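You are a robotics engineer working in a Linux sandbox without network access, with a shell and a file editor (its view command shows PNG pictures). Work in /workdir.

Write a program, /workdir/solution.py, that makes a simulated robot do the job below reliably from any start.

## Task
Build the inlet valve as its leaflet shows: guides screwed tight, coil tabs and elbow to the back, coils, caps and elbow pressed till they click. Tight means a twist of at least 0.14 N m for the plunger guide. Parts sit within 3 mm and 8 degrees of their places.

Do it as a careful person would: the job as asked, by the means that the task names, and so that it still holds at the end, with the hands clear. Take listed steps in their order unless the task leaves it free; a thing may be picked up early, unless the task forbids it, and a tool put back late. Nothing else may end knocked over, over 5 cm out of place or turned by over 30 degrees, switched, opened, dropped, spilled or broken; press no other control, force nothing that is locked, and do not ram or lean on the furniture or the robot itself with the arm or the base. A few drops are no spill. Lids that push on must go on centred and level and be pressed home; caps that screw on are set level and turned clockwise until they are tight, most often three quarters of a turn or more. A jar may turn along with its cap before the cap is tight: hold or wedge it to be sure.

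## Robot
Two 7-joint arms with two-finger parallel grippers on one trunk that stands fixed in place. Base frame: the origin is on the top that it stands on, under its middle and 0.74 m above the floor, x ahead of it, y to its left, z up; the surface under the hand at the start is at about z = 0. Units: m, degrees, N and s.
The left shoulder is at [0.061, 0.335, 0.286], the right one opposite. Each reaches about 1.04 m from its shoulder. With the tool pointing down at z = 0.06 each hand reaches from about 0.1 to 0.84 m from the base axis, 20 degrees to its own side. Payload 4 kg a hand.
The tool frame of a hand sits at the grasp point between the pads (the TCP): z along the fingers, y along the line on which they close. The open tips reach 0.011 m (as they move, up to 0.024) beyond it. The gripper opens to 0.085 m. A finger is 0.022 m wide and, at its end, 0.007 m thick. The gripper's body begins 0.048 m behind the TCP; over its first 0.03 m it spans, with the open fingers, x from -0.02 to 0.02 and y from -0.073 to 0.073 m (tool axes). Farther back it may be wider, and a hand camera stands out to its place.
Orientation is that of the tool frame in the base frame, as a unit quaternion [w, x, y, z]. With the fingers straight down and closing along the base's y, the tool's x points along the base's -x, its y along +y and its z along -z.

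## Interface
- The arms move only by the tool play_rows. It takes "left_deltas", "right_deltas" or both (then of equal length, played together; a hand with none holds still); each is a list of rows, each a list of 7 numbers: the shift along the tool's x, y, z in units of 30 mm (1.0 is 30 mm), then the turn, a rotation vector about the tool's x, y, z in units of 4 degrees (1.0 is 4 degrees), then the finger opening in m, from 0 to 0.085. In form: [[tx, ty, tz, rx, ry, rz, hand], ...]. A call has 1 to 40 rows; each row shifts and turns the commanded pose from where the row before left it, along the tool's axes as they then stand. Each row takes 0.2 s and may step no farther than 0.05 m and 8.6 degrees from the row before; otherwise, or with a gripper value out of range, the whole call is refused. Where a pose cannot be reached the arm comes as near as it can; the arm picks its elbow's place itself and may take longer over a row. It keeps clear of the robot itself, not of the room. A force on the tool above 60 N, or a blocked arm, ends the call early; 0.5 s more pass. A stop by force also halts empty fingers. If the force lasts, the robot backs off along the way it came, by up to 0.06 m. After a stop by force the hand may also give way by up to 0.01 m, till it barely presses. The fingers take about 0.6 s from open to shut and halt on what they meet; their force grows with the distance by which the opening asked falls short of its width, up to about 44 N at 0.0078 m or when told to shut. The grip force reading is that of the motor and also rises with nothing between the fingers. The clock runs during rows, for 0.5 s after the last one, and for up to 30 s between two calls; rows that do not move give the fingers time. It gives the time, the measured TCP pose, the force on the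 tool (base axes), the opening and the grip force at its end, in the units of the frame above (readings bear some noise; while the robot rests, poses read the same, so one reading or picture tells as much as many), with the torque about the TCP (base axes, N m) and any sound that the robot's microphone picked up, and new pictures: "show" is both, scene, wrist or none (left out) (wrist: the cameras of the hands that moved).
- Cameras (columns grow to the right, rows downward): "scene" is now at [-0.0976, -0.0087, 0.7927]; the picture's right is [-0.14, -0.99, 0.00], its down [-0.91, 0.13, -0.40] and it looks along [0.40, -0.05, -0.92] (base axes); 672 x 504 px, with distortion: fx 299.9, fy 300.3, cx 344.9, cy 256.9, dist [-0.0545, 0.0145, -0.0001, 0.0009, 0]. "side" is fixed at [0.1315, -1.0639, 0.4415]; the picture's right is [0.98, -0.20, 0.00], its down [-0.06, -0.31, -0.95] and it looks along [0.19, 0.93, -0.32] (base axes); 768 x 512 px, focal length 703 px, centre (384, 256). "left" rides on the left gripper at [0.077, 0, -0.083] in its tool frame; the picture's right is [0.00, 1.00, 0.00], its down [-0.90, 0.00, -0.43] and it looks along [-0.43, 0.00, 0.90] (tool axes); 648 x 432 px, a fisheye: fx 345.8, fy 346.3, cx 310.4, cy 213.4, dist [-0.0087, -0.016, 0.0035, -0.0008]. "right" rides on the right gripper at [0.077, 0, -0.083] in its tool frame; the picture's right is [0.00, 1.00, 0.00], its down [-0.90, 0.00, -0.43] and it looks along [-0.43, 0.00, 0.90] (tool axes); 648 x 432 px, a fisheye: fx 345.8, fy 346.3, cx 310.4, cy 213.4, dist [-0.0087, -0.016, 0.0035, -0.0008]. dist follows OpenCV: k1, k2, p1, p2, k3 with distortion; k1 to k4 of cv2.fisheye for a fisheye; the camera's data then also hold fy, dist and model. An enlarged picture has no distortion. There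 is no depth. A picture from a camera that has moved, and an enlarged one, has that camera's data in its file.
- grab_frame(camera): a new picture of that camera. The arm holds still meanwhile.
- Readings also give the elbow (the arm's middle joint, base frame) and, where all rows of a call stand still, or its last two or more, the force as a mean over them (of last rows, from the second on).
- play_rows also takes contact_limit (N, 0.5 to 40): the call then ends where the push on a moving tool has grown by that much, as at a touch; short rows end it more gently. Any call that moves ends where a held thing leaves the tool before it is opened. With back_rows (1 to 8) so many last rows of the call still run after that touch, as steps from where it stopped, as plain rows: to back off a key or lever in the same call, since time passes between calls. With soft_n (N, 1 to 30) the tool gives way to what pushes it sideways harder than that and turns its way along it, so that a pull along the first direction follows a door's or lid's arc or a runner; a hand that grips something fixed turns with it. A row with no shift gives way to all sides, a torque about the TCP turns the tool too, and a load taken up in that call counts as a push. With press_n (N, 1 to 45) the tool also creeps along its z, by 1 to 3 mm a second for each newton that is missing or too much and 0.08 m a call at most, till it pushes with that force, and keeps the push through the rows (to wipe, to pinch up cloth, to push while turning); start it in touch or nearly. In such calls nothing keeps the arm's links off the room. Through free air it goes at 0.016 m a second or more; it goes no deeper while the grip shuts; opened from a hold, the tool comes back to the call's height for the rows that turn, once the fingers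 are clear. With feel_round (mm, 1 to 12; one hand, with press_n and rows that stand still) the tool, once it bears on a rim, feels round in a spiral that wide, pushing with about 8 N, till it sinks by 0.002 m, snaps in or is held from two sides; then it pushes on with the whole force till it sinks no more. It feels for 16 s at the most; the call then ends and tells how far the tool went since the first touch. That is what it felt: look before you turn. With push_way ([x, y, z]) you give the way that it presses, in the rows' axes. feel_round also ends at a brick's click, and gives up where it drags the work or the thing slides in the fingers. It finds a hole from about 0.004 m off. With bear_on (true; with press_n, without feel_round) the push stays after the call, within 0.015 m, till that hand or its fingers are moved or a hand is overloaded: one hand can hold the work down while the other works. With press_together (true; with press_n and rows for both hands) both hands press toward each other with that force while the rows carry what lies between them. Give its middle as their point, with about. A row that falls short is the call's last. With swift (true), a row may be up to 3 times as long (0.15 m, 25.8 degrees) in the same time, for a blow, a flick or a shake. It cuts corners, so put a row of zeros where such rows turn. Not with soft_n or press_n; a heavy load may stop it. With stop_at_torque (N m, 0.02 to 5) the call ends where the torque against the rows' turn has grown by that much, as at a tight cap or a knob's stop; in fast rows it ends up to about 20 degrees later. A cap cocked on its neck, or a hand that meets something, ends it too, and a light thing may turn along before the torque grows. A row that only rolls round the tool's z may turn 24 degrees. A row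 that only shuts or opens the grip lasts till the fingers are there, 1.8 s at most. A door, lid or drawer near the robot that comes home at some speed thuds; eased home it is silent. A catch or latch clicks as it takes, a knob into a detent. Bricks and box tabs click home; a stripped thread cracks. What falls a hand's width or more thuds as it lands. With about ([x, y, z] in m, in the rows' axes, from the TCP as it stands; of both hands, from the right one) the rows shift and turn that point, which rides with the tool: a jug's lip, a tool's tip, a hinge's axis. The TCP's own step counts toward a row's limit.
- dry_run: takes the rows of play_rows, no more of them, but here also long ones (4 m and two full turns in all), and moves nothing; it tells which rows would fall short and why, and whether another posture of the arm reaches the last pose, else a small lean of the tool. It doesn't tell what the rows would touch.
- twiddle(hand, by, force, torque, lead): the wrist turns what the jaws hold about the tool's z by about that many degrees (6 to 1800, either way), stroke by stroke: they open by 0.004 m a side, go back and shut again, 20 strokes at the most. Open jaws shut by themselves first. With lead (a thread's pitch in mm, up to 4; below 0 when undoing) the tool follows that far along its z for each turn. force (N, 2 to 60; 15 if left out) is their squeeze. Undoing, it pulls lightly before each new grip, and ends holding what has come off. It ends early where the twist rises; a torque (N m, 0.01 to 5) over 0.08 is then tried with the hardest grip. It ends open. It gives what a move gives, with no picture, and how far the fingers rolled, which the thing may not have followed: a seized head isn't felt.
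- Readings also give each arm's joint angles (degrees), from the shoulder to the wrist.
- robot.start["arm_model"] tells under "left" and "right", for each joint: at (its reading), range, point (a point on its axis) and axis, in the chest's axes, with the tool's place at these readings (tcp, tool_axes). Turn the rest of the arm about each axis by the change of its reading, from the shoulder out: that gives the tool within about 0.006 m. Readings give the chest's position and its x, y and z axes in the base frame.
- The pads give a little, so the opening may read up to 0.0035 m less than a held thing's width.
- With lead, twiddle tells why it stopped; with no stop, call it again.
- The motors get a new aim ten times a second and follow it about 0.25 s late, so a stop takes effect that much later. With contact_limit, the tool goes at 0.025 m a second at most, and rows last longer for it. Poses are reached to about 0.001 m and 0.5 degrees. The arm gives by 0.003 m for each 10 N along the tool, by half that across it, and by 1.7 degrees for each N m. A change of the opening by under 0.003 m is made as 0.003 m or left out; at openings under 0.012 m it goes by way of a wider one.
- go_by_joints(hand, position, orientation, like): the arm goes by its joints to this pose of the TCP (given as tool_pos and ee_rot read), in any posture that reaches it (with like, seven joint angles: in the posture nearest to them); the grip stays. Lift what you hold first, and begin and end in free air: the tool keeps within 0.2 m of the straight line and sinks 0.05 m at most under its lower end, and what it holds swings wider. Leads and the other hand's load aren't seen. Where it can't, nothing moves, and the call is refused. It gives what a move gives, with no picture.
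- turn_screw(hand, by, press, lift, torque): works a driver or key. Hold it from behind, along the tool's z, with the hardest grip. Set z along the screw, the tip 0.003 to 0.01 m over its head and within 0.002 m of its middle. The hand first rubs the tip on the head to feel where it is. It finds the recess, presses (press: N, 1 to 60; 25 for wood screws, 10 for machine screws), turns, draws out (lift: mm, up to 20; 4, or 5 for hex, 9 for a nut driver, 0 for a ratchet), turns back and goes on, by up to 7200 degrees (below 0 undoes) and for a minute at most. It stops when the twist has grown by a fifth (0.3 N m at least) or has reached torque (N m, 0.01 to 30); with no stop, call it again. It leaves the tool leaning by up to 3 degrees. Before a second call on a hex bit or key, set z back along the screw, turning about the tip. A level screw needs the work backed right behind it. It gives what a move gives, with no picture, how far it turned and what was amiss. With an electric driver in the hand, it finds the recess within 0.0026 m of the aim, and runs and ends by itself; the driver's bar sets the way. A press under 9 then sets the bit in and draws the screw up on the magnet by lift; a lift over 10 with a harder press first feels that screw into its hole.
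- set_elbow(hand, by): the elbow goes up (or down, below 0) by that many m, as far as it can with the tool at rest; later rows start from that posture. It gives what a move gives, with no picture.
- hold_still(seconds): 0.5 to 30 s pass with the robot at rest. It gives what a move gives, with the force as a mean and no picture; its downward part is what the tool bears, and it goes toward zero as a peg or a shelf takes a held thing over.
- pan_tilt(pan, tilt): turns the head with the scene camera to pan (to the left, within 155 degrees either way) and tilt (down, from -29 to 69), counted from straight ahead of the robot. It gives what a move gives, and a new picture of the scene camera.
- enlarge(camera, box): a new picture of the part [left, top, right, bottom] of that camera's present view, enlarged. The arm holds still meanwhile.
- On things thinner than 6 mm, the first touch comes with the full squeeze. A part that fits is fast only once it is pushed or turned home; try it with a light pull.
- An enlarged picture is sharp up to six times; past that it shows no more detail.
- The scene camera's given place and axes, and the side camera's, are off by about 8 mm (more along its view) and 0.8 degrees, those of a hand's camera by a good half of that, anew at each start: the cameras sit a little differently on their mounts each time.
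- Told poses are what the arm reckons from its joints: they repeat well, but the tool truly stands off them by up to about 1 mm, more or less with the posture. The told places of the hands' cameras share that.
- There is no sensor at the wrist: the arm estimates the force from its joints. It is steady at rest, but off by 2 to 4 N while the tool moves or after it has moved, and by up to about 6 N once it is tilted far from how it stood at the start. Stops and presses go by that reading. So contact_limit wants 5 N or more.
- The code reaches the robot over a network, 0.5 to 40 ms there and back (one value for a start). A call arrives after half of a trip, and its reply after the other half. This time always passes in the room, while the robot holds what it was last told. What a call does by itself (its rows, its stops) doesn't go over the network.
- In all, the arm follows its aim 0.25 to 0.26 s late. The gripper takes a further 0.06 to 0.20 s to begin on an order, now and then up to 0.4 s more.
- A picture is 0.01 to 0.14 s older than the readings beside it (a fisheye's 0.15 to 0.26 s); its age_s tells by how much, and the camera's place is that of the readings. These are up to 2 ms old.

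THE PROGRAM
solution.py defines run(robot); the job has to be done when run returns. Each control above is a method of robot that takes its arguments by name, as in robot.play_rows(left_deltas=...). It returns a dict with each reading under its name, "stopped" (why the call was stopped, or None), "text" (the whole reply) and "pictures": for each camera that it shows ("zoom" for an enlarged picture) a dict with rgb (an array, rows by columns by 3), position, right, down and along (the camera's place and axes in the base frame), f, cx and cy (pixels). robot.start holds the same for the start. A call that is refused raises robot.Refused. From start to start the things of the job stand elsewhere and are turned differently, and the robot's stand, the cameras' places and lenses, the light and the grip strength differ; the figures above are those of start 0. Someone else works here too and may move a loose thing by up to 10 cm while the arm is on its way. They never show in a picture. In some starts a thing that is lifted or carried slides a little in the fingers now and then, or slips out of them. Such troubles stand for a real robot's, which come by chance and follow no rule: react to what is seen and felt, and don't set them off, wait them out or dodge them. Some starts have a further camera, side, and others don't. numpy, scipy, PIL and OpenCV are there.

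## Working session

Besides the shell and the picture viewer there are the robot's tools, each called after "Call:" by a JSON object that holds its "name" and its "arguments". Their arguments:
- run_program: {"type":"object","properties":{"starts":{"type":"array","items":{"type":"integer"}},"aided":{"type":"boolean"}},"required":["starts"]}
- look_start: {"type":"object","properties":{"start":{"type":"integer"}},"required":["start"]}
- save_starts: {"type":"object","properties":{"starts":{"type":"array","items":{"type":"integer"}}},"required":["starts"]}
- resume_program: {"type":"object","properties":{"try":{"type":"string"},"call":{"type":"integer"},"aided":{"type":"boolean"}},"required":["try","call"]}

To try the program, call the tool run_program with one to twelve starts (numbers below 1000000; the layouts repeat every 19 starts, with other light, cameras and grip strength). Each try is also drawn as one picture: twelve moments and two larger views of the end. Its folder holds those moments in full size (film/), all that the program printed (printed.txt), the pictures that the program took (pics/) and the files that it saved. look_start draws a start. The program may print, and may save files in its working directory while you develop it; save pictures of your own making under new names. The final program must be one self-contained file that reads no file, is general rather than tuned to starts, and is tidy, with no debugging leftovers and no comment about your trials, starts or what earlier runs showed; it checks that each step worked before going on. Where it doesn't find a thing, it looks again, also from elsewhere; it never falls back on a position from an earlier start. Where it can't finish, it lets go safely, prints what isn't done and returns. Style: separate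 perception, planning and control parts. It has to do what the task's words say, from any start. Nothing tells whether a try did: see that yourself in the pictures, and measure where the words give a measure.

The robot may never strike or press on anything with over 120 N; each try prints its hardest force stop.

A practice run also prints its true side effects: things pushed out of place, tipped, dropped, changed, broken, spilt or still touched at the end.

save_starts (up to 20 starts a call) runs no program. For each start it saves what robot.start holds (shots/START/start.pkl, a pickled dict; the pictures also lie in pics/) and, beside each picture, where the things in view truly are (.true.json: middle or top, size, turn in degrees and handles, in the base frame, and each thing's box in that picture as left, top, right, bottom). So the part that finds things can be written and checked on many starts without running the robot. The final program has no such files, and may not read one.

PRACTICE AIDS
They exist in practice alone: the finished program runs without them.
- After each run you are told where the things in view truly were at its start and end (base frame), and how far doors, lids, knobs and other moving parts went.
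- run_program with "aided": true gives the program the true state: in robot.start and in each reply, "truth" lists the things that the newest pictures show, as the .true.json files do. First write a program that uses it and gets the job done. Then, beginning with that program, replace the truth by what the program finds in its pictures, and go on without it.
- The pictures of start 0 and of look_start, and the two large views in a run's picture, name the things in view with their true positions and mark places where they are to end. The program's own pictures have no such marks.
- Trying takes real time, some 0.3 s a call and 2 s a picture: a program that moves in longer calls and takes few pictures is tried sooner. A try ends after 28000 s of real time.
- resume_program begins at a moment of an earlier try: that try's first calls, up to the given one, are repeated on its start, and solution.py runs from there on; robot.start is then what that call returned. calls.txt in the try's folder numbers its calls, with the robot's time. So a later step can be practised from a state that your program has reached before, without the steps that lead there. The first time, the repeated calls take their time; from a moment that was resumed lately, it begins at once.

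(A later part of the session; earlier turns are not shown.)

```bash
cd /workdir; cat src/c_views.py src/d_bench.py src/d_finding.py
```

```text
# ======================================================================================
# Perception: pictures, and fitting models to the edges in them
# ======================================================================================

def camera_frame(picture):
    axes = np.array([picture["right"], picture["down"], picture["along"]], float).T
    return frame(Rotation.from_matrix(axes).as_matrix(), picture["position"])


@dataclasses.dataclass(eq=False)
class Raster:
    rgb: np.ndarray

    @functools.lru_cache(maxsize=6)
    def slopes(self, blur):
        """Its colour gradients (x then y) with the shadows lifted, and their noise."""
        tones = cv2.GaussianBlur(np.log(self.rgb.astype(np.float32) + 25), (0, 0), blur)
        slopes = [cv2.Sobel(tones, -1, *order, scale=blur / 8) for order in ((1, 0), (0, 1))]
        return slopes, float(np.percentile(np.linalg.norm(slopes[0][::4, ::4], axis=-1), 30))


class View:
    """An undistorted picture with the pose of its camera (x right, y down, z along the view)."""

    def __init__(self, picture, tool=None, mounting=None):
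        self.rgb = np.asarray(picture["rgb"])
        self.slopes = Raster(self.rgb).slopes
        self.size = np.array(self.rgb.shape[1::-1])
        self.focal = float(picture["f"])
        self.centre = np.array([picture["cx"], picture["cy"]]) - 0.5
        self.told = camera_frame(picture)
        self.tool = tool
        self.pose = self.told if mounting is None else self.mounted(mounting)
        self.blinds = []        # (model, pose) of the things that may stand in the way
        self.grey = None        # the board's tone in this light
        self.distance = None    # to what it is aimed at

    @property
    def eye(self):
        return self.pose[:3, 3]

    def mounted(self, mounting):
        """The pose of the view if its hand camera sits by so much off its nominal place."""
        camera = self.tool @ CAMERA_ON_TOOL
        return camera @ mounting @ inverse(camera) @ self.told

    def behind(self, *blinds):
        """The same view, with more things that may stand in the way."""
        view = copy.copy(self)
        view.blinds = [*self.blinds, *blinds]
        return view

    def moved(self, move):
        view = copy.copy(self)
        view.pose, view.blinds = move @ self.pose, [(model, move @ pose) for model, pose in self.blinds]
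        return view

    def pixels(self, in_camera):
        return self.focal * in_camera[..., :2] / np.maximum(in_camera[..., 2:], 1e-3) + self.centre

    def project(self, points):
        return self.pixels(carry(inverse(self.pose), np.asarray(points)))

    def rays(self, pixels):
        flat = (np.asarray(pixels, float) - self.centre) / self.focal
        return unit(np.concatenate([flat, np.ones_like(flat[..., :1])], -1) @ self.pose[:3, :3].T)

    def at_height(self, pixels, height):
        rays = self.rays(pixels)
        return self.eye + rays * (height - self.eye[2]) / np.minimum(rays[..., 2:], -1e-3)

    def within(self, pixels, margin=0):
        return np.all((pixels >= margin) & (pixels <= self.size - 1 - margin), axis=-1)

    def unblocked(self, points):
        """Whether each point lies in the picture with no known thing before it."""
        clear = self.within(self.project(points), 3)
        for model, pose in self.blinds:
            local = inverse(pose)
            clear[clear] = ~model.hides(carry(local, points[clear]), carry(local, self.eye))
        return clear

    def edges_across(self, pixels, normals, reach):
        """Offsets (px) and strengths (0 to 1) of the edges that cross each search line."""
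        step = max(1.0, reach / 8)
        (slope_x, slope_y), noise = self.slopes(2 ** (round(2 * np.log2(step)) / 2) * 1.1)
        count = int(np.ceil(reach / step)) + 1
        offsets = np.arange(-count, count + 1) * step
        spots = (pixels[:, None] + offsets[:, None] * normals[:, None]).astype(np.float32)
        gx, gy = (cv2.remap(g, spots, None, cv2.INTER_LINEAR) for g in (slope_x, slope_y))
        nx, ny = normals[:, None, :1], normals[:, None, 1:]
        across, along = np.linalg.norm(gx * nx + gy * ny, axis=-1), np.linalg.norm(gy * nx - gx * ny, axis=-1)
        before, here, after = across[:, :-2], across[:, 1:-1], across[:, 2:]
        peak = (here > before) & (here >= after)
        fine = 0.5 * (before - after) / np.minimum(before - 2 * here + after, -1e-9)
        power = np.maximum(here - 1.5 * along[:, 1:-1], 0) ** 2 * peak
        return offsets[1:-1] + step * fine * peak, power / (power + (0.012 + 3 * noise) ** 2)


class Sighting:
    """The visible edge points of a model at some pose, and the picture's edges near them."""

    def __init__(self, view, model, in_camera, reach):
        points, directions = model.lines(inverse(in_camera)[:3, 3])
        seen = view.unblocked(carry(view.pose @ in_camera, points))
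        self.view, self.points, self.share_seen = view, points[seen], seen.mean() if len(seen) else 0.0
        spots = carry(in_camera, self.points)
        self.pixels = view.pixels(spots)
        run = view.pixels(carry(in_camera, self.points + 1e-4 * directions[seen])) - self.pixels
        self.scale = view.focal / max(np.median(spots[:, 2]) if len(spots) else 1.0, 0.02)
        self.normals = unit(run[:, ::-1] * (1, -1))
        self.lengths = np.minimum(np.linalg.norm(run, axis=1) / (1e-4 * self.scale), 1.0)
        self.offsets = self.strengths = np.zeros((0, 1))
        if len(spots):
            self.offsets, self.strengths = view.edges_across(self.pixels, self.normals, max(reach * self.scale, 3))

    def moved(self, in_camera):
        """How far (px) each edge point goes across its edge when the model takes another pose."""
        return np.sum((self.view.pixels(carry(in_camera, self.points)) - self.pixels) * self.normals, axis=1)

    def match(self, moved, spread):
        """For each edge point: the way (px) to the picture's edges, and how sure that is."""
        gaps = self.offsets - moved[:, None]
        weights = self.strengths * np.exp(-0.5 * (gaps / max(spread * self.scale, 0.8)) ** 2)
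        total = weights.sum(1)
        return (weights * gaps).sum(1) / (total + 1e-9), self.lengths * np.minimum(total, 1.0)

    def support(self, moved):
        """The share of the edges that the picture bears out, with all directions counting alike."""
        angles = np.arctan2(self.normals[:, 1], self.normals[:, 0])
        bins = np.cos(angles - np.arange(8)[:, None] * np.pi / 8) ** 8
        return np.mean(bins @ self.match(moved, 0.25 * MM)[1] / np.maximum(bins @ self.lengths, 3.0))


def fit_edges(subjects, poses_for, loose, reaches, start=None):
    """Finds the unknowns that lay models' edges on their pictures' edges.

    subjects is a list of (view, model); poses_for(unknowns) gives each model's pose in its
    camera; loose tells how far each unknown may be expected to stray from zero; reaches are
    the ever shorter distances over which edges are sought. Returns the unknowns and, for each
    subject, the share of its edges that the picture bears out.
    """
    loose = np.asarray(loose, float)
    unknowns = np.zeros(len(loose)) if start is None else np.array(start, float)
    for reach in reaches:
        poses = poses_for(unknowns)
        sightings = [Sighting(view, model, pose, reach) for (view, model), pose in zip(subjects, poses)]
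        nudged = [poses_for(unknowns + 1e-5 * axis) for axis in np.eye(len(loose))]
        slopes = [np.stack([s.moved(other[i]) for other in nudged], 1) / 1e-5 for i, s in enumerate(sightings)]
        change = np.zeros(len(loose))
        for spread in reach * np.array([0.6, 0.6, 0.5, 0.4, 0.3, 0.3]):
            normal, pull = np.diag(loose ** -2.0), -(unknowns + change) / loose ** 2
            for sighting, slope in zip(sightings, slopes):
                gaps, weights = sighting.match(slope @ change, spread)
                weights = weights / max(3 * spread * sighting.scale, 2.0) ** 2
                normal = normal + slope.T @ (slope * weights[:, None])
                pull = pull + slope.T @ (weights * gaps)
            change += 1.3 * np.linalg.solve(normal, pull)
        unknowns = unknowns + change
    return unknowns, np.array([sighting.support(slope @ change) for sighting, slope in zip(sightings, slopes)])


class Setback(Exception):
    """Something did not go as planned, so things have to be looked at anew."""


@dataclasses.dataclass(eq=False)
class Thing:
    kind: Kind
    pose: np.ndarray
    support: float = 0.0        # the share of its edges that the pictures bore out
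    score: float = 0.0          # all that spoke for it, as an area
    share: float = 0.0          # that as a share of all that could have

    @property
    def merit(self):
        return self.score * self.support * (1.2 if self.tilt < 1 else 1.0)

    @property
    def credible(self):
        return self.support > 0.25 and self.share > 0.15

    @property
    def borne_out(self):
        """For a thing that was fitted to several views at once. Chance marks seldom look like a standing one."""
        if self.tilt < 1:
            return self.support > 0.29 and self.support + self.share > 0.45 and self.share > self.kind.least_share / 2
        return self.support > 0.35 and self.support + self.share > 0.58 and self.share > self.kind.least_share

    @property
    def sure(self):
        return self.support > 0.5 and self.share > 0.33

    def clashes(self, other):
        """Whether the two would take up the same room."""
        if np.linalg.norm(self.middle - other.middle) > self.radius + other.radius:
            return False
        small, large = sorted((self, other), key=lambda thing: thing.radius)
        points = carry(inverse(large.pose) @ small.pose, small.kind.model.skin(2 * MM)[0])
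        return (np.mean(large.kind.model.distance(points) < -0.5 * MM) > 0.08
                or np.linalg.norm(self.middle - other.middle) < small.radius / 2)

    @property
    def body(self):
        return self.kind.model, self.pose

    @property
    def middle(self):
        return carry(self.pose, self.kind.model.bounds[0])

    @property
    def radius(self):
        return self.kind.model.bounds[1]

    @property
    def tilt(self):
        return angle_between(self.pose[:3, 2], UP)


@dataclasses.dataclass(eq=False)
class Bench:
    """What is known of the board, the valve and the loose things round it."""

    board: np.ndarray
    valve: Thing = None
    loose: list = dataclasses.field(default_factory=list)

    @property
    def things(self):
        return self.loose + [self.valve] * (self.valve is not None)

    def without(self, *things):
        return Bench(self.board, self.valve, [thing for thing in self.loose if thing not in things])

    def ground(self, points):
        """The height of the table, the board or the valve's plate under each point, edges aside."""
        height = np.zeros(points.shape[:-1])
        levels = [(self.board, BOARD_HALF, BOARD_TOP)]
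        if self.valve:
            levels.append((self.valve.pose, PLATE_HALF, PLATE_TOP))
        for pose, half, top in levels:
            over = np.all(np.abs(carry(inverse(pose), points)[..., :2]) <= half - 2.5 * MM, axis=-1)
            height[over] = pose[2, 3] + top
        return height

    def gap_under(self, kind, pose):
        points = carry(pose, np.vstack([kind.model.skin(2 * MM)[0], *kind.model.lattices]))
        return np.min(points[:, 2] - self.ground(points))

    @property
    def fixtures(self):
        return [(BOARD, self.board), (ROOM, self.board)]

    def obstacles(self, side):
        return [*self.fixtures, (ROBOT[side], np.eye(4)), *(thing.body for thing in self.things)]

    def blinds(self, target, size):
        """The things that are near enough to hide a target, other than the target itself."""
        return [thing.body for thing in self.things
                if size / 4 < np.linalg.norm(thing.middle - target) < size + thing.radius + 50 * MM]


def find_board(views, cell):
    """The rough pose of the board, a grey rectangle with wood round it, or None."""
    xs, ys = np.arange(-0.1, 0.8, cell), np.arange(-0.8, 0.8, cell)
    floor = np.stack(np.broadcast_arrays(xs[:, None], ys, BOARD_TOP), -1)
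    total, count = np.zeros((2, len(xs), len(ys)), np.float32)
    for view in views:
        tones = np.log(view.rgb.astype(np.float32) + 10)
        pixels = view.project(floor).astype(np.float32)
        seen = view.within(pixels)
        total += seen * cv2.remap(cv2.GaussianBlur(tones[..., 0] - tones[..., 2], (0, 0), 1.5), pixels, None,
                                  cv2.INTER_LINEAR)
        count += seen
    warmth = total / np.maximum(count, 1)
    wood = np.where(count > 0, ramp(warmth, *np.percentile(warmth[count > 0], (35, 75))), 0.3).astype(np.float32)
    grey_half = BOARD_HALF[::-1] - (RAIL_WIDTH, 0)
    inner, outer = (2 * np.rint((grey_half + rim) / cell).astype(int) + 1 for rim in (0, 40 * MM))
    best, best_score = None, 0.2
    for yaw in range(-12, 13):
        grid = carry(turn("z", yaw), floor)
        turned = cv2.remap(wood, np.float32((grid[..., 1::-1] - (ys[0], xs[0])) / cell), None, cv2.INTER_LINEAR)
        inside, whole = (cv2.boxFilter(turned, -1, tuple(size), normalize=False) for size in (inner, outer))
        score = (whole - inside) / (outer.prod() - inner.prod()) - 2 * inside / inner.prod()
        where = np.unravel_index(score.argmax(), score.shape)
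        if score[where] > best_score:
            best, best_score = shift(*grid[where][:2]) @ turn("z", yaw), score[where]
    return best


def slid(pose, unknowns):
    """A pose moved along its own x and y and turned about its own z."""
    return pose @ small_move(np.array([unknowns[0], unknowns[1], 0, 0, 0, unknowns[2]]))


def refine_board(board, views):
    cameras = [inverse(view.pose) for view in views]
    unknowns, _ = fit_edges([(view, BOARD) for view in views], lambda u: cameras @ slid(board, u),
                            (5 * MM, 5 * MM, 0.05), np.array([8, 5, 3, 1.5]) * MM)
    return slid(board, unknowns)


# How far a fit may shift (x, y, z) and turn (about x, y, z) a thing.
SLIDING = (4 * MM, 4 * MM, 0.05 * MM, 1e-3, 1e-3, 0.3)
TUMBLING = (4 * MM, 4 * MM, 2 * MM, 0.2, 0.2, 0.2)
ASTRAY = (10 * MM, 10 * MM, 10 * MM, 0.03, 0.03, 0.1)
LEVEL = (4 * MM, 4 * MM, 1 * MM, 1e-3, 1e-3, 0.05)
PINCHED = (2 * MM, 0.8 * MM, 0.2 * MM, 0.006, 0.03, 0.01)
SEATED = (0.3 * MM, 0.3 * MM, 2 * MM, 0.05, 0.05, 0.1)


def fit_thing(thing, views, reaches, loose, axes=None):
    """A thing fitted to the edges in the views; it shifts along and turns about these axes, else the base's."""
    pivot = frame(None if axes is None else axes[:3, :3], thing.middle)
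    cameras, own = [inverse(view.pose) @ pivot for view in views], inverse(pivot) @ thing.pose
    unknowns, support = fit_edges([(view, thing.kind.model) for view in views],
                                  lambda u: cameras @ small_move(u) @ own, loose, np.array(reaches) * MM)
    return Thing(thing.kind, pivot @ small_move(unknowns) @ own, support.mean())


def find_valve(view, kind, near, reach):
    """The valve as one view shows it within reach of a place, though its camera is not calibrated; or None."""
    clues, (points, normals, paints) = Clues(view), kind.model.skin(7 * MM)
    chosen = (normals[:, 2] > 0) & np.isin(paints, list(PAINTS))
    layers = np.array([list(PAINTS).index(paint) for paint in paints[chosen]]) * clues.maps[0].size
    worth = normals[chosen, 2] * np.where(paints[chosen] == "white", 0.2, 1.0)
    offsets = spaced(-reach, reach, 5 * MM)
    poses = shifts([(near[0] + x, near[1] + y, BOARD_TOP) for x in offsets for y in offsets])
    poses = np.vstack([poses @ turn("z", yaw) for yaw in range(-24, 25, 6)])
    shown = np.maximum(clues.maps, 0)
    scores = np.concatenate([shown.take(layers + clues.places(view.project(carry(some, points[chosen]))),
                                        mode="clip") @ worth for some in np.array_split(poses, 60)])
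    for _ in range(4):
        best = poses[scores.argmax()]
        found = fit_thing(Thing(kind, best), [view], (9, 6, 4, 4, 2.5, 1.5), ASTRAY)
        if found.support > 0.4 and found.tilt < 5:
            return found
        scores[np.linalg.norm(poses[:, :3, 3] - best[:3, 3], axis=1) < 8 * MM] = -np.inf
    return None


def on_board(valve):
    return dataclasses.replace(valve, pose=shift(*valve.pose[:2, 3], BOARD_TOP) @ turn("z", heading(valve.pose)))


def calibrate(views, valve):
    """How a hand camera sits on its mount, from several views of the valve; and the valve. None if they disagree."""
    seen = [find_valve(view, VALVE, valve.pose[:3, 3], 45 * MM) for view in views]
    if not all(seen):
        return None
    marks, loose = VALVE.model.floor.lattice(1.0), np.array([10 * MM, 10 * MM, 0.05, 4 * MM, 4 * MM, 8 * MM, *[0.01] * 3])

    def poses_for(u):
        return [inverse(view.mounted(small_move(u[3:]))) @ slid(valve.pose, u) for view in views]

    def errors(u):
        return np.concatenate([(view.pixels(carry(pose, marks)) - view.project(carry(found.pose, marks))).ravel() / 6
                               for view, pose, found in zip(views, poses_for(u), seen)] + [u / loose])

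    start = least_squares(errors, np.zeros(len(loose)), x_scale=loose).x
    unknowns, support = fit_edges([(view, VALVE.model) for view in views], poses_for, loose,
                                  np.array([4, 2.5, 1.5, 1.5, 1, 1]) * MM, start)
    if support.mean() < 0.42 or support.min() < 0.18:
        return None
    return small_move(unknowns[3:]), Thing(VALVE, slid(valve.pose, unknowns), support.min())
```

```bash
cd /workdir; cat src/d_spotting.py src/d_studying.py
```

```text
# Each paint as ranges of brightness, red over green and green over blue, in logarithms against
# the board's grey; then what it costs to find something else where that paint should be.
PAINTS = {
    "red": ((-9, 9), (0.48, 9), (-0.3, 0.35), 1.0),
    "blue": ((-9, 9), (-9, -0.04), (-9, -0.22), 1.0),
    "green": ((-9, 9), (-9, -0.2), (0.1, 9), 1.0),
    "yellow": ((-9, 9), (0.05, 0.6), (0.62, 9), 1.0),
    "brown": ((-1.2, 9), (0.2, 0.48), (0.15, 0.62), 1.0),
    "black": ((-9, -0.55), (-0.14, 0.14), (-0.14, 0.2), 0.7),
    "white": ((0.1, 9), (-0.03, 0.1), (0.035, 0.2), 0.3),
    "steel": ((-1.4, 9), (-0.1, 0.1), (-0.1, 0.13), 0.25),
}
EDGE_WAYS = 8           # edges are sorted into so many directions
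EDGE_WORTH = 3 * MM     # an edge counts as much as a strip of paint this wide


@functools.lru_cache(maxsize=1200)
def aspect(model, direction):
    """What shows of a model from afar: points on its paints and edges, as (point, way, paint, worth)."""
    middle, radius = model.bounds
    eye = middle + 0.3 * unit(direction)
    points, normals, paints = model.skin(round(radius / 8, 3))
    areas = np.sum(normals * unit(eye - points), axis=1)
    seen = (areas > 0) & np.isin(paints, list(PAINTS))
    seen[seen] = ~model.hides(points[seen], eye)
    every = max(1, round(radius / 9 / model.step))
    edges, ways = (column[::every] for column in model.lines(eye))
    lengths = every * model.step * np.linalg.norm(np.cross(ways, unit(direction)), axis=1)
    return (np.vstack([points[seen], edges]), np.vstack([0 * points[seen], ways]),
            np.array([list(PAINTS).index(paint) for paint in paints[seen]] + [-1] * len(edges)),
            np.concatenate([areas[seen], EDGE_WORTH * lengths]).astype(np.float32))


class Clues:
    """Coarse maps of how much each spot of a view speaks for each paint and each direction of edge."""

    CELL, BORDER = 0.9 * MM, 110

    def __init__(self, view):
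        self.view, self.from_base = view, inverse(view.pose)
        size = np.rint(view.size / max(self.CELL * view.focal / view.distance, 1.0)).astype(int)
        self.shrink = view.size / size
        tones = np.log(cv2.resize(view.rgb.astype(np.float32), size, interpolation=cv2.INTER_AREA) + 8) - view.grey
        features = tones.mean(-1), tones[..., 0] - tones[..., 1], tones[..., 1] - tones[..., 2]
        maps = []
        for paint, (*ranges, cost) in PAINTS.items():
            match = np.prod([ramp(feature, low - soft, low + soft) * ramp(feature, high + soft, high - soft)
                             for feature, (low, high), soft in zip(features, ranges, (0.2, 0.04, 0.04))], axis=0)
            telling = match * ramp(cv2.blur(match, (91, 91)), 0.7, 0.15)
            if paint == "steel":        # it mirrors what is round it, but never quite
                levels = np.clip(features[0] * 50 + 128, 0, 255).astype(np.uint8)
                odd = ramp(np.abs(levels.astype(np.float32) - cv2.medianBlur(levels, 31)), 4, 20)
                telling = np.maximum(0.5 * odd, match * cv2.medianBlur(np.uint8(match < 0.5), 31))
            maps.append(telling - cost * (1 - match))
        maps += self.edge_maps(size)
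        self.maps = np.pad(np.array(maps, np.float32), ((0, 0), (self.BORDER,) * 2, (self.BORDER,) * 2))

    def edge_maps(self, size):
        (slope_x, slope_y), noise = self.view.slopes(max(1.1, round(0.35 * self.shrink[0], 1)))
        xx, yy, xy = (np.sum(a * b, axis=-1) for a, b in ((slope_x, slope_x), (slope_y, slope_y), (slope_x, slope_y)))
        power, way = np.hypot(xx - yy, 2 * xy), np.arctan2(2 * xy, xx - yy)
        strength = power / (power + (0.02 + 3 * noise) ** 2)
        spread = np.ones((int(2 * self.shrink[0]) | 1,) * 2, np.uint8)
        maps = []
        for angle in np.arange(EDGE_WAYS) * 2 * np.pi / EDGE_WAYS:
            along = cv2.dilate(strength * np.maximum(np.cos(way - np.float32(angle)), 0) ** 2, spread)
            along = cv2.resize(along, size, interpolation=cv2.INTER_AREA)
            maps.append(along - cv2.blur(along, (25, 25)) - 0.15)
        return maps

    def cells(self, pixels):
        return np.floor(np.clip((pixels + 0.5) / self.shrink, -1e4, 1e4)).astype(np.int32) + self.BORDER

    def places(self, pixels):
        """Indices into the flattened first map."""
        return self.cells(pixels) @ (1, self.maps.shape[2])

    def erase(self, model, pose):
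        """Forgets what a known thing accounts for; of its floor, only the edges."""
        mask, in_camera = np.zeros(self.maps.shape[1:], np.uint8), self.from_base @ pose
        for points in model.lattices:
            points = carry(in_camera, points)
            if np.any(points[:, 2] > 0.02):
                cv2.fillConvexPoly(mask, cv2.convexHull(self.cells(self.view.pixels(points[points[:, 2] > 0.02]))), 1)
        if model.floor:
            eye = inverse(in_camera)[:3, 3]
            points = model.floor.lines(eye, 2 * MM)[0]
            cells = self.cells(self.view.pixels(carry(in_camera, points[~model.hides(points, eye)])))
            cells = cells[np.all((cells >= 0) & (cells < mask.shape[::-1]), axis=1)]
            mask[cells[:, 1], cells[:, 0]] = 1
        self.maps[:, cv2.dilate(mask, np.ones((5, 5), np.uint8)) > 0] = 0

    def stencil(self, kind, pose):
        """The places in the maps that speak for a thing at a pose, and what each is worth."""
        direction = unit((self.view.eye - pose[:3, 3]) @ pose[:3, :3] - kind.model.bounds[0])
        if kind.round:
            pose = pose @ turns("z", np.degrees(np.arctan2(direction[1], direction[0])))
            direction = 3 * np.array([np.hypot(direction[0], direction[1]), 0, direction[2]])
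        points, ways, paints, worth = aspect(kind.model, tuple(np.rint(4 * direction)))
        in_camera = self.from_base @ pose
        pixels = self.view.pixels(carry(in_camera, points))
        run = self.view.pixels(carry(in_camera, points + 1e-4 * ways)) - pixels
        way = np.rint(np.arctan2(-run[:, 0], run[:, 1]) / np.pi * EDGE_WAYS).astype(int) % EDGE_WAYS
        layers = np.where(paints < 0, len(PAINTS) + way, paints)
        return layers * self.maps[0].size + self.places(pixels), worth

    def weigh(self, thing):
        """All that speaks for a thing (as an area), and that as a share of all that could."""
        places, worth = self.stencil(thing.kind, thing.pose)
        values = self.maps.take(places, mode="clip")
        return values @ worth, values @ worth / max(worth[values != 0].sum(), 0.6 * worth.sum())

    def leads(self, kind):
        """Clusters of pixels at which a thing of this kind may have its middle."""
        radius = kind.model.bounds[1] / self.CELL
        every, span = int(np.clip(radius / 11, 1, 3)), int(1.2 * radius) | 1
        paint = np.maximum(self.maps[list(PAINTS).index(kind.colour)], 0)
        density = cv2.blur(paint, (span, span))[::every, ::every]
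        dense = density > 0.07
        cells, density = every * np.argwhere(dense)[:, ::-1], density[dense]
        while len(cells):
            near = np.abs(cells - cells[density.argmax()]).max(1) <= radius
            yield (cells[near] - self.BORDER + 0.5) * self.shrink - 0.5
            cells, density = cells[~near], density[~near]

    def guesses(self, kind, standing):
        """For each cluster of leads and each way of lying: the best (score, kind, rotation, pixel)."""
        centring, height = shifts(-kind.model.bounds[0]), BOARD_TOP + kind.model.bounds[1] / 2
        for cluster in self.leads(kind):
            centre = cluster.mean(0)
            origin, offsets = shifts(self.view.at_height(centre, height)), self.places(cluster) - self.places(centre)
            for tilt, spin in (rest for rest in kind.rests if (rest[0] == 0) == standing):
                yaws = [0] if kind.round and tilt % 180 == 0 else range(0, 180 if kind.reversible else 360, 15)
                tries = []
                for rotation in turns("z", yaws) @ turns("y", tilt) @ turns("z", spin):
                    places, worth = self.stencil(kind, origin @ rotation @ centring)
                    scores = self.maps.take(offsets[:, None] + places, mode="clip") @ worth
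                    if scores.max() > 0.12 * worth.sum():
                        tries.append((scores.max(), kind, rotation, cluster[scores.argmax()]))
                yield from sorted(tries, key=lambda guess: -guess[0])[:1]


def board_grey(view, bench):
    """The board's tone in a view, or None if too little of it shows."""
    pixels = np.stack(np.meshgrid(*(np.arange(8, n, 16) for n in view.size)), -1).reshape(-1, 2)
    pixels = pixels[bench.ground(view.at_height(pixels, BOARD_TOP)) == BOARD_TOP]
    tones = np.log(view.rgb[pixels[:, 1], pixels[:, 0]].astype(np.float32) + 8)
    tones = tones[np.ptp(tones, axis=1) < 0.25] if len(tones) else tones
    return np.median(tones, axis=0) if len(tones) > 200 else None


def rested(bench, kind, pose, eye):
    """The pose, slid along the line of sight until the thing touches the ground."""
    ray = carry(pose, kind.model.bounds[0]) - eye
    for _ in range(3):
        pose = shifts(-bench.gap_under(kind, pose) * ray / ray[2]) @ pose
    return pose


def mottle(thing, view):
    """How much a view shows edges across the flank of a smooth thing, where it has none."""
    if not thing.kind.smooth:
        return 0.0
    model, eye = thing.kind.model, carry(inverse(thing.pose), view.eye)
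    points, normals, _ = model.skin(1.5 * MM)
    facing = (np.sum(unit(normals) * unit(eye - points), axis=1) > 0.4) & (np.abs(unit(normals)[:, 2]) < 0.3)
    points = carry(thing.pose, points[facing])
    pixels, edges = view.project(points), view.project(carry(thing.pose, model.lines(eye)[0]))
    room = np.linalg.norm(pixels[:, None] - edges, axis=-1).min(1) * np.linalg.norm(eye) / view.focal
    bare = (room > 1.3 * MM) & view.unblocked(points)
    if bare.sum() < 5:
        return 0.0
    along = unit(view.project(points + 1e-4 * thing.pose[:3, 2]) - pixels)
    return view.edges_across(pixels[bare], along[bare], 3)[1].max(1).mean()


def examine(clues, bench, kind, rotation, pixel):
    """Fits one guess to the view."""
    view, (middle, radius) = clues.view, kind.model.bounds
    standing = abs(rotation[2, 2]) > 0.99
    pose = rested(bench, kind, shifts(view.at_height(pixel, 0.02)) @ rotation @ shifts(-middle), view.eye)
    reach = max(radius / MM / (15 if standing else 6), 2.5)
    thing = fit_thing(Thing(kind, pose), [view], (reach, 2, 1), SLIDING if standing else TUMBLING)
    thing.pose = rested(bench, kind, thing.pose, view.eye)
    thing.score, thing.share = clues.weigh(thing)
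    thing.support -= mottle(thing, view)
    return thing


def spot(clues, bench, kinds):
    """The things of these kinds that the clues show."""
    clues, found = copy.copy(clues), []
    clues.maps = clues.maps.copy()
    for colour in dict.fromkeys(kind.colour for kind in kinds):
        fresh = []
        for standing in (True, False):
            guesses = [guess for kind in kinds if kind.colour == colour for guess in clues.guesses(kind, standing)]
            for best in itertools.islice(winners(clues, bench, guesses), 6):
                clashes = [thing for thing in fresh if thing.clashes(best)]
                if best.credible and best.merit > sum(thing.merit for thing in clashes):
                    fresh = [thing for thing in fresh if thing not in clashes] + [best]
            for thing in [thing for thing in fresh if thing.sure]:
                clues.erase(thing.kind.model, thing.pose)
        for thing in fresh:
            clues.erase(thing.kind.model, thing.pose)
        found += fresh
    return found


def winners(clues, bench, guesses):
    """Of each group of guesses that vie for one place, the one that fits best."""
    guesses = sorted(guesses, key=lambda guess: -guess[0])
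    while guesses:
        reach = guesses[0][1].model.bounds[1] / clues.CELL * clues.shrink[0]
        near = [np.linalg.norm(guess[3] - guesses[0][3]) < reach for guess in guesses]
        rivals = [examine(clues, bench, *guess[1:]) for guess in list(itertools.compress(guesses, near))[:3]]
        guesses = [guess for guess, used in zip(guesses, near) if not used]
        yield max(rivals, key=lambda thing: thing.merit)


def clues_in(view, bench):
    """The clues in a view that the hand, the room, the board and the valve do not account for."""
    clues = Clues(view)
    for body in (*view.blinds, (BOARD, bench.board), (ROOM, bench.board), (FEET, np.eye(4)), bench.valve.body):
        clues.erase(*body)
    return clues


def share_shown(view, thing):
    return view.unblocked(carry(thing.pose, thing.kind.model.skin(round(thing.radius / 4, 3))[0])).mean()


def best_of(things):
    """The things that are left when the weaker of any two in one place is dropped."""
    kept = []
    for thing in sorted(things, key=lambda thing: -thing.merit):
        if not any(thing.clashes(other) for other in kept):
            kept.append(thing)
    return kept


def glimpse(view, bench):
    """The loose things that one view seems to show whole."""
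    return [thing for thing in spot(clues_in(view, bench), bench, LOOSE_KINDS)
            if share_shown(view, thing) > 0.85 and not thing.clashes(bench.valve)]


def likely_headings(thing, all_clues):
    """A standing thing, turned about its axis in the ways that the clues speak for most."""
    if thing.kind.round:
        return [thing]
    things = [dataclasses.replace(thing, pose=thing.pose @ turned) for turned in turns("z", range(0, 360, 5))]
    scores = np.array([sum(clues.weigh(other)[0] for clues in all_clues) for other in things])
    return [things[index] for index in np.argsort(-scores)[:4]]


def study(views, bench, expected):
    """The loose things, expected or not, that two or more views of one place show together."""
    all_clues = [clues_in(view, bench) for view in views]
    guesses = [thing for clues in all_clues for thing in spot(clues, bench, LOOSE_KINDS)
               if all(share_shown(view, thing) > 0.7 for view in views)]
    landmarks, found = [thing for thing in best_of(guesses) if thing.sure] + [bench.valve], []
    for guess in expected + guesses:
        blinds = [other.body for other in landmarks if not other.clashes(guess)]
        standing, partial = abs(guess.pose[2, 2]) > 0.9999, [view.behind(*blinds) for view in views]
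        thing = max((fit_thing(start, partial, (3, 2, 1), SLIDING if standing else TUMBLING)
                     for start in (likely_headings(guess, all_clues)[:2] if standing else [guess])),
                    key=lambda thing: thing.support)
        thing.score, thing.share = np.mean([clues.weigh(thing) for clues in all_clues], axis=0)
        thing.support -= np.mean([mottle(thing, view) for view in partial])
        gap = bench.gap_under(thing.kind, thing.pose)
        if gap < 6 * MM:
            thing.pose = rested(bench, thing.kind, thing.pose, np.mean([view.eye for view in views], axis=0))
        if thing.support > 0.25 and gap > -3.5 * MM and not thing.clashes(bench.valve):
            found.append(thing)
    return found


def follow_valve(valve, view):
    """The valve where a view shows it, if that is near where it was; else None.

    A grazing view hardly tells depth, so a small move along its line of sight is not believed.
    """
    sight = unit(valve.middle - view.eye)
    for reaches, enough, doubt in (((2.5, 1.5, 1), 0.33, ramp(angle_between(sight, -UP), 50, 70)),
                                   ((9, 6, 4, 2.5, 1.5, 1), 0.42, 0.0)):
        found = fit_thing(valve, [view], reaches, LEVEL)
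        if found.support > enough and abs(found.pose[2, 3] - BOARD_TOP) < 3 * MM:
            place = found.pose[:3, 3] - doubt * sight * (sight @ (found.middle - valve.middle))
            return dataclasses.replace(found, pose=shifts(place) @ turn("z", heading(found.pose)))
    return None


def follow_load(load, view):
    """The thing in the fingers as a view shows it, slid or not, in the tool frame; or None.

    One view hardly tells depth, so a slide is taken to go the way that the weight pulls.
    """
    downhill = unit(-view.tool[2, :3] * (1, 0, 1))
    sight = view.tool @ turn_onto(UP, load.middle - CAMERA_ON_TOOL[:3, 3])

    def fitted(slid):
        start = Thing(load.kind, view.tool @ shifts(slid * MM * downhill) @ load.pose)
        found = fit_thing(start, [view], (2.5, 1.5, 1), PINCHED, sight)
        strayed = np.linalg.norm(found.middle - start.middle) / MM
        found.pose = inverse(view.tool) @ found.pose
        found.score = found.support - 0.05 * bool(slid) - abs(slid) / 200 - strayed / 16
        return found

    best = fitted(0)
    for enough, slides in ((0.48, range(2, 13, 2)), (0.33, (-6, -4, -2, 14, 16, 18))):
        if best.score < enough:
            best = max(best, *map(fitted, slides), key=lambda thing: thing.score)
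    return best if best.support > 0.25 else None


@dataclasses.dataclass
class Misfit:
    """How a part is off its home."""

    across: float
    height: float
    tilt: float
    turned: float

    @classmethod
    def of(cls, step, valve, pose):
        error = inverse(valve.pose @ step.home) @ pose
        if step.kind.reversible and error[2, 2] < 0:
            error = error @ step.kind.flip
        return cls(np.hypot(error[0, 3], error[1, 3]), error[2, 3], angle_between(error[:3, 2], UP),
                   0.0 if step.kind.round else heading(error))

    @classmethod
    def glimpsed(cls, step, valve, pose, eye):
        """The same from one view, in which the part may be a little farther off than it seems."""
        sight = unit(carry(pose, step.kind.model.bounds[0]) - eye)
        misfits = {depth: cls.of(step, valve, shifts(depth * sight) @ pose) for depth in np.arange(7) * MM}
        return misfits[min(misfits, key=lambda depth: misfits[depth].across + 0.45 * depth)]

    def engaged(self, step):
        """Whether the part is in its place as far as a light push brings it."""
        return self.across < 4 * MM and self.height < step.proud + 1.5 * MM and self.tilt < 7

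    @property
    def at_home(self):
        return self.across < 2 * MM and abs(self.height) < 2 * MM and self.tilt < 6 and abs(self.turned) < 5


def presence(part, rest, view):
    """How much a view speaks for a part: its edges should show, and those of the rest behind it should not."""
    part = fit_thing(part, [view.behind(rest)], (1.5, 1), SEATED)
    behind, own = Sighting(view, rest[0], inverse(view.pose) @ rest[1], 1 * MM), inverse(part.pose)
    hidden = part.kind.model.hides(carry(own @ rest[1], behind.points), carry(own, view.eye))
    shown = behind.match(np.zeros(len(hidden)), 0.25 * MM)[1]
    return part.support - shown[hidden].sum() / max(behind.lengths[hidden].sum(), 3.0)


def seated_part(step, valve, others, views):
    """The part of a step as the views show it in the valve, among the parts of the other steps; or None."""
    rest, seat = (valve_with(others).model, valve.pose), valve.pose @ step.home
    partial, all_clues = [view.behind(rest) for view in views], [] if step.kind.round else list(map(Clues, views))

    def best(starts):
        part = max((fit_thing(start, partial, (2.5, 1.5, 1), SEATED) for start in starts), key=lambda fit: fit.support)
        part.share = np.mean([presence(part, rest, view) for view in views])
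        return part

    part = best(start for height in np.arange(0, step.proud + 3 * MM, 3.5 * MM)
                for start in likely_headings(Thing(step.kind, raised(seat, height)), all_clues))
    if part.share < 0.3 and not step.fastening:
        askew = best(Thing(step.kind, raised(seat, tilt / 6 * MM) @ turn("z", way) @ turn("y", tilt))
                     for way in range(0, 360, 45) for tilt in (12, 22))
        if askew.share > max(part.share + 0.1, 0.25):
            return askew
    return part if part.share > 0.15 else None


def seems_gone(step, valve, others, views):
    """Whether views that should show the part of a step in the valve fail to."""
    part, rest = Thing(step.kind, valve.pose @ step.home), (valve_with(others).model, valve.pose)
    return any(presence(part, rest, view) < 0.1 for view in views if share_shown(view.behind(rest), part) > 0.25)
```

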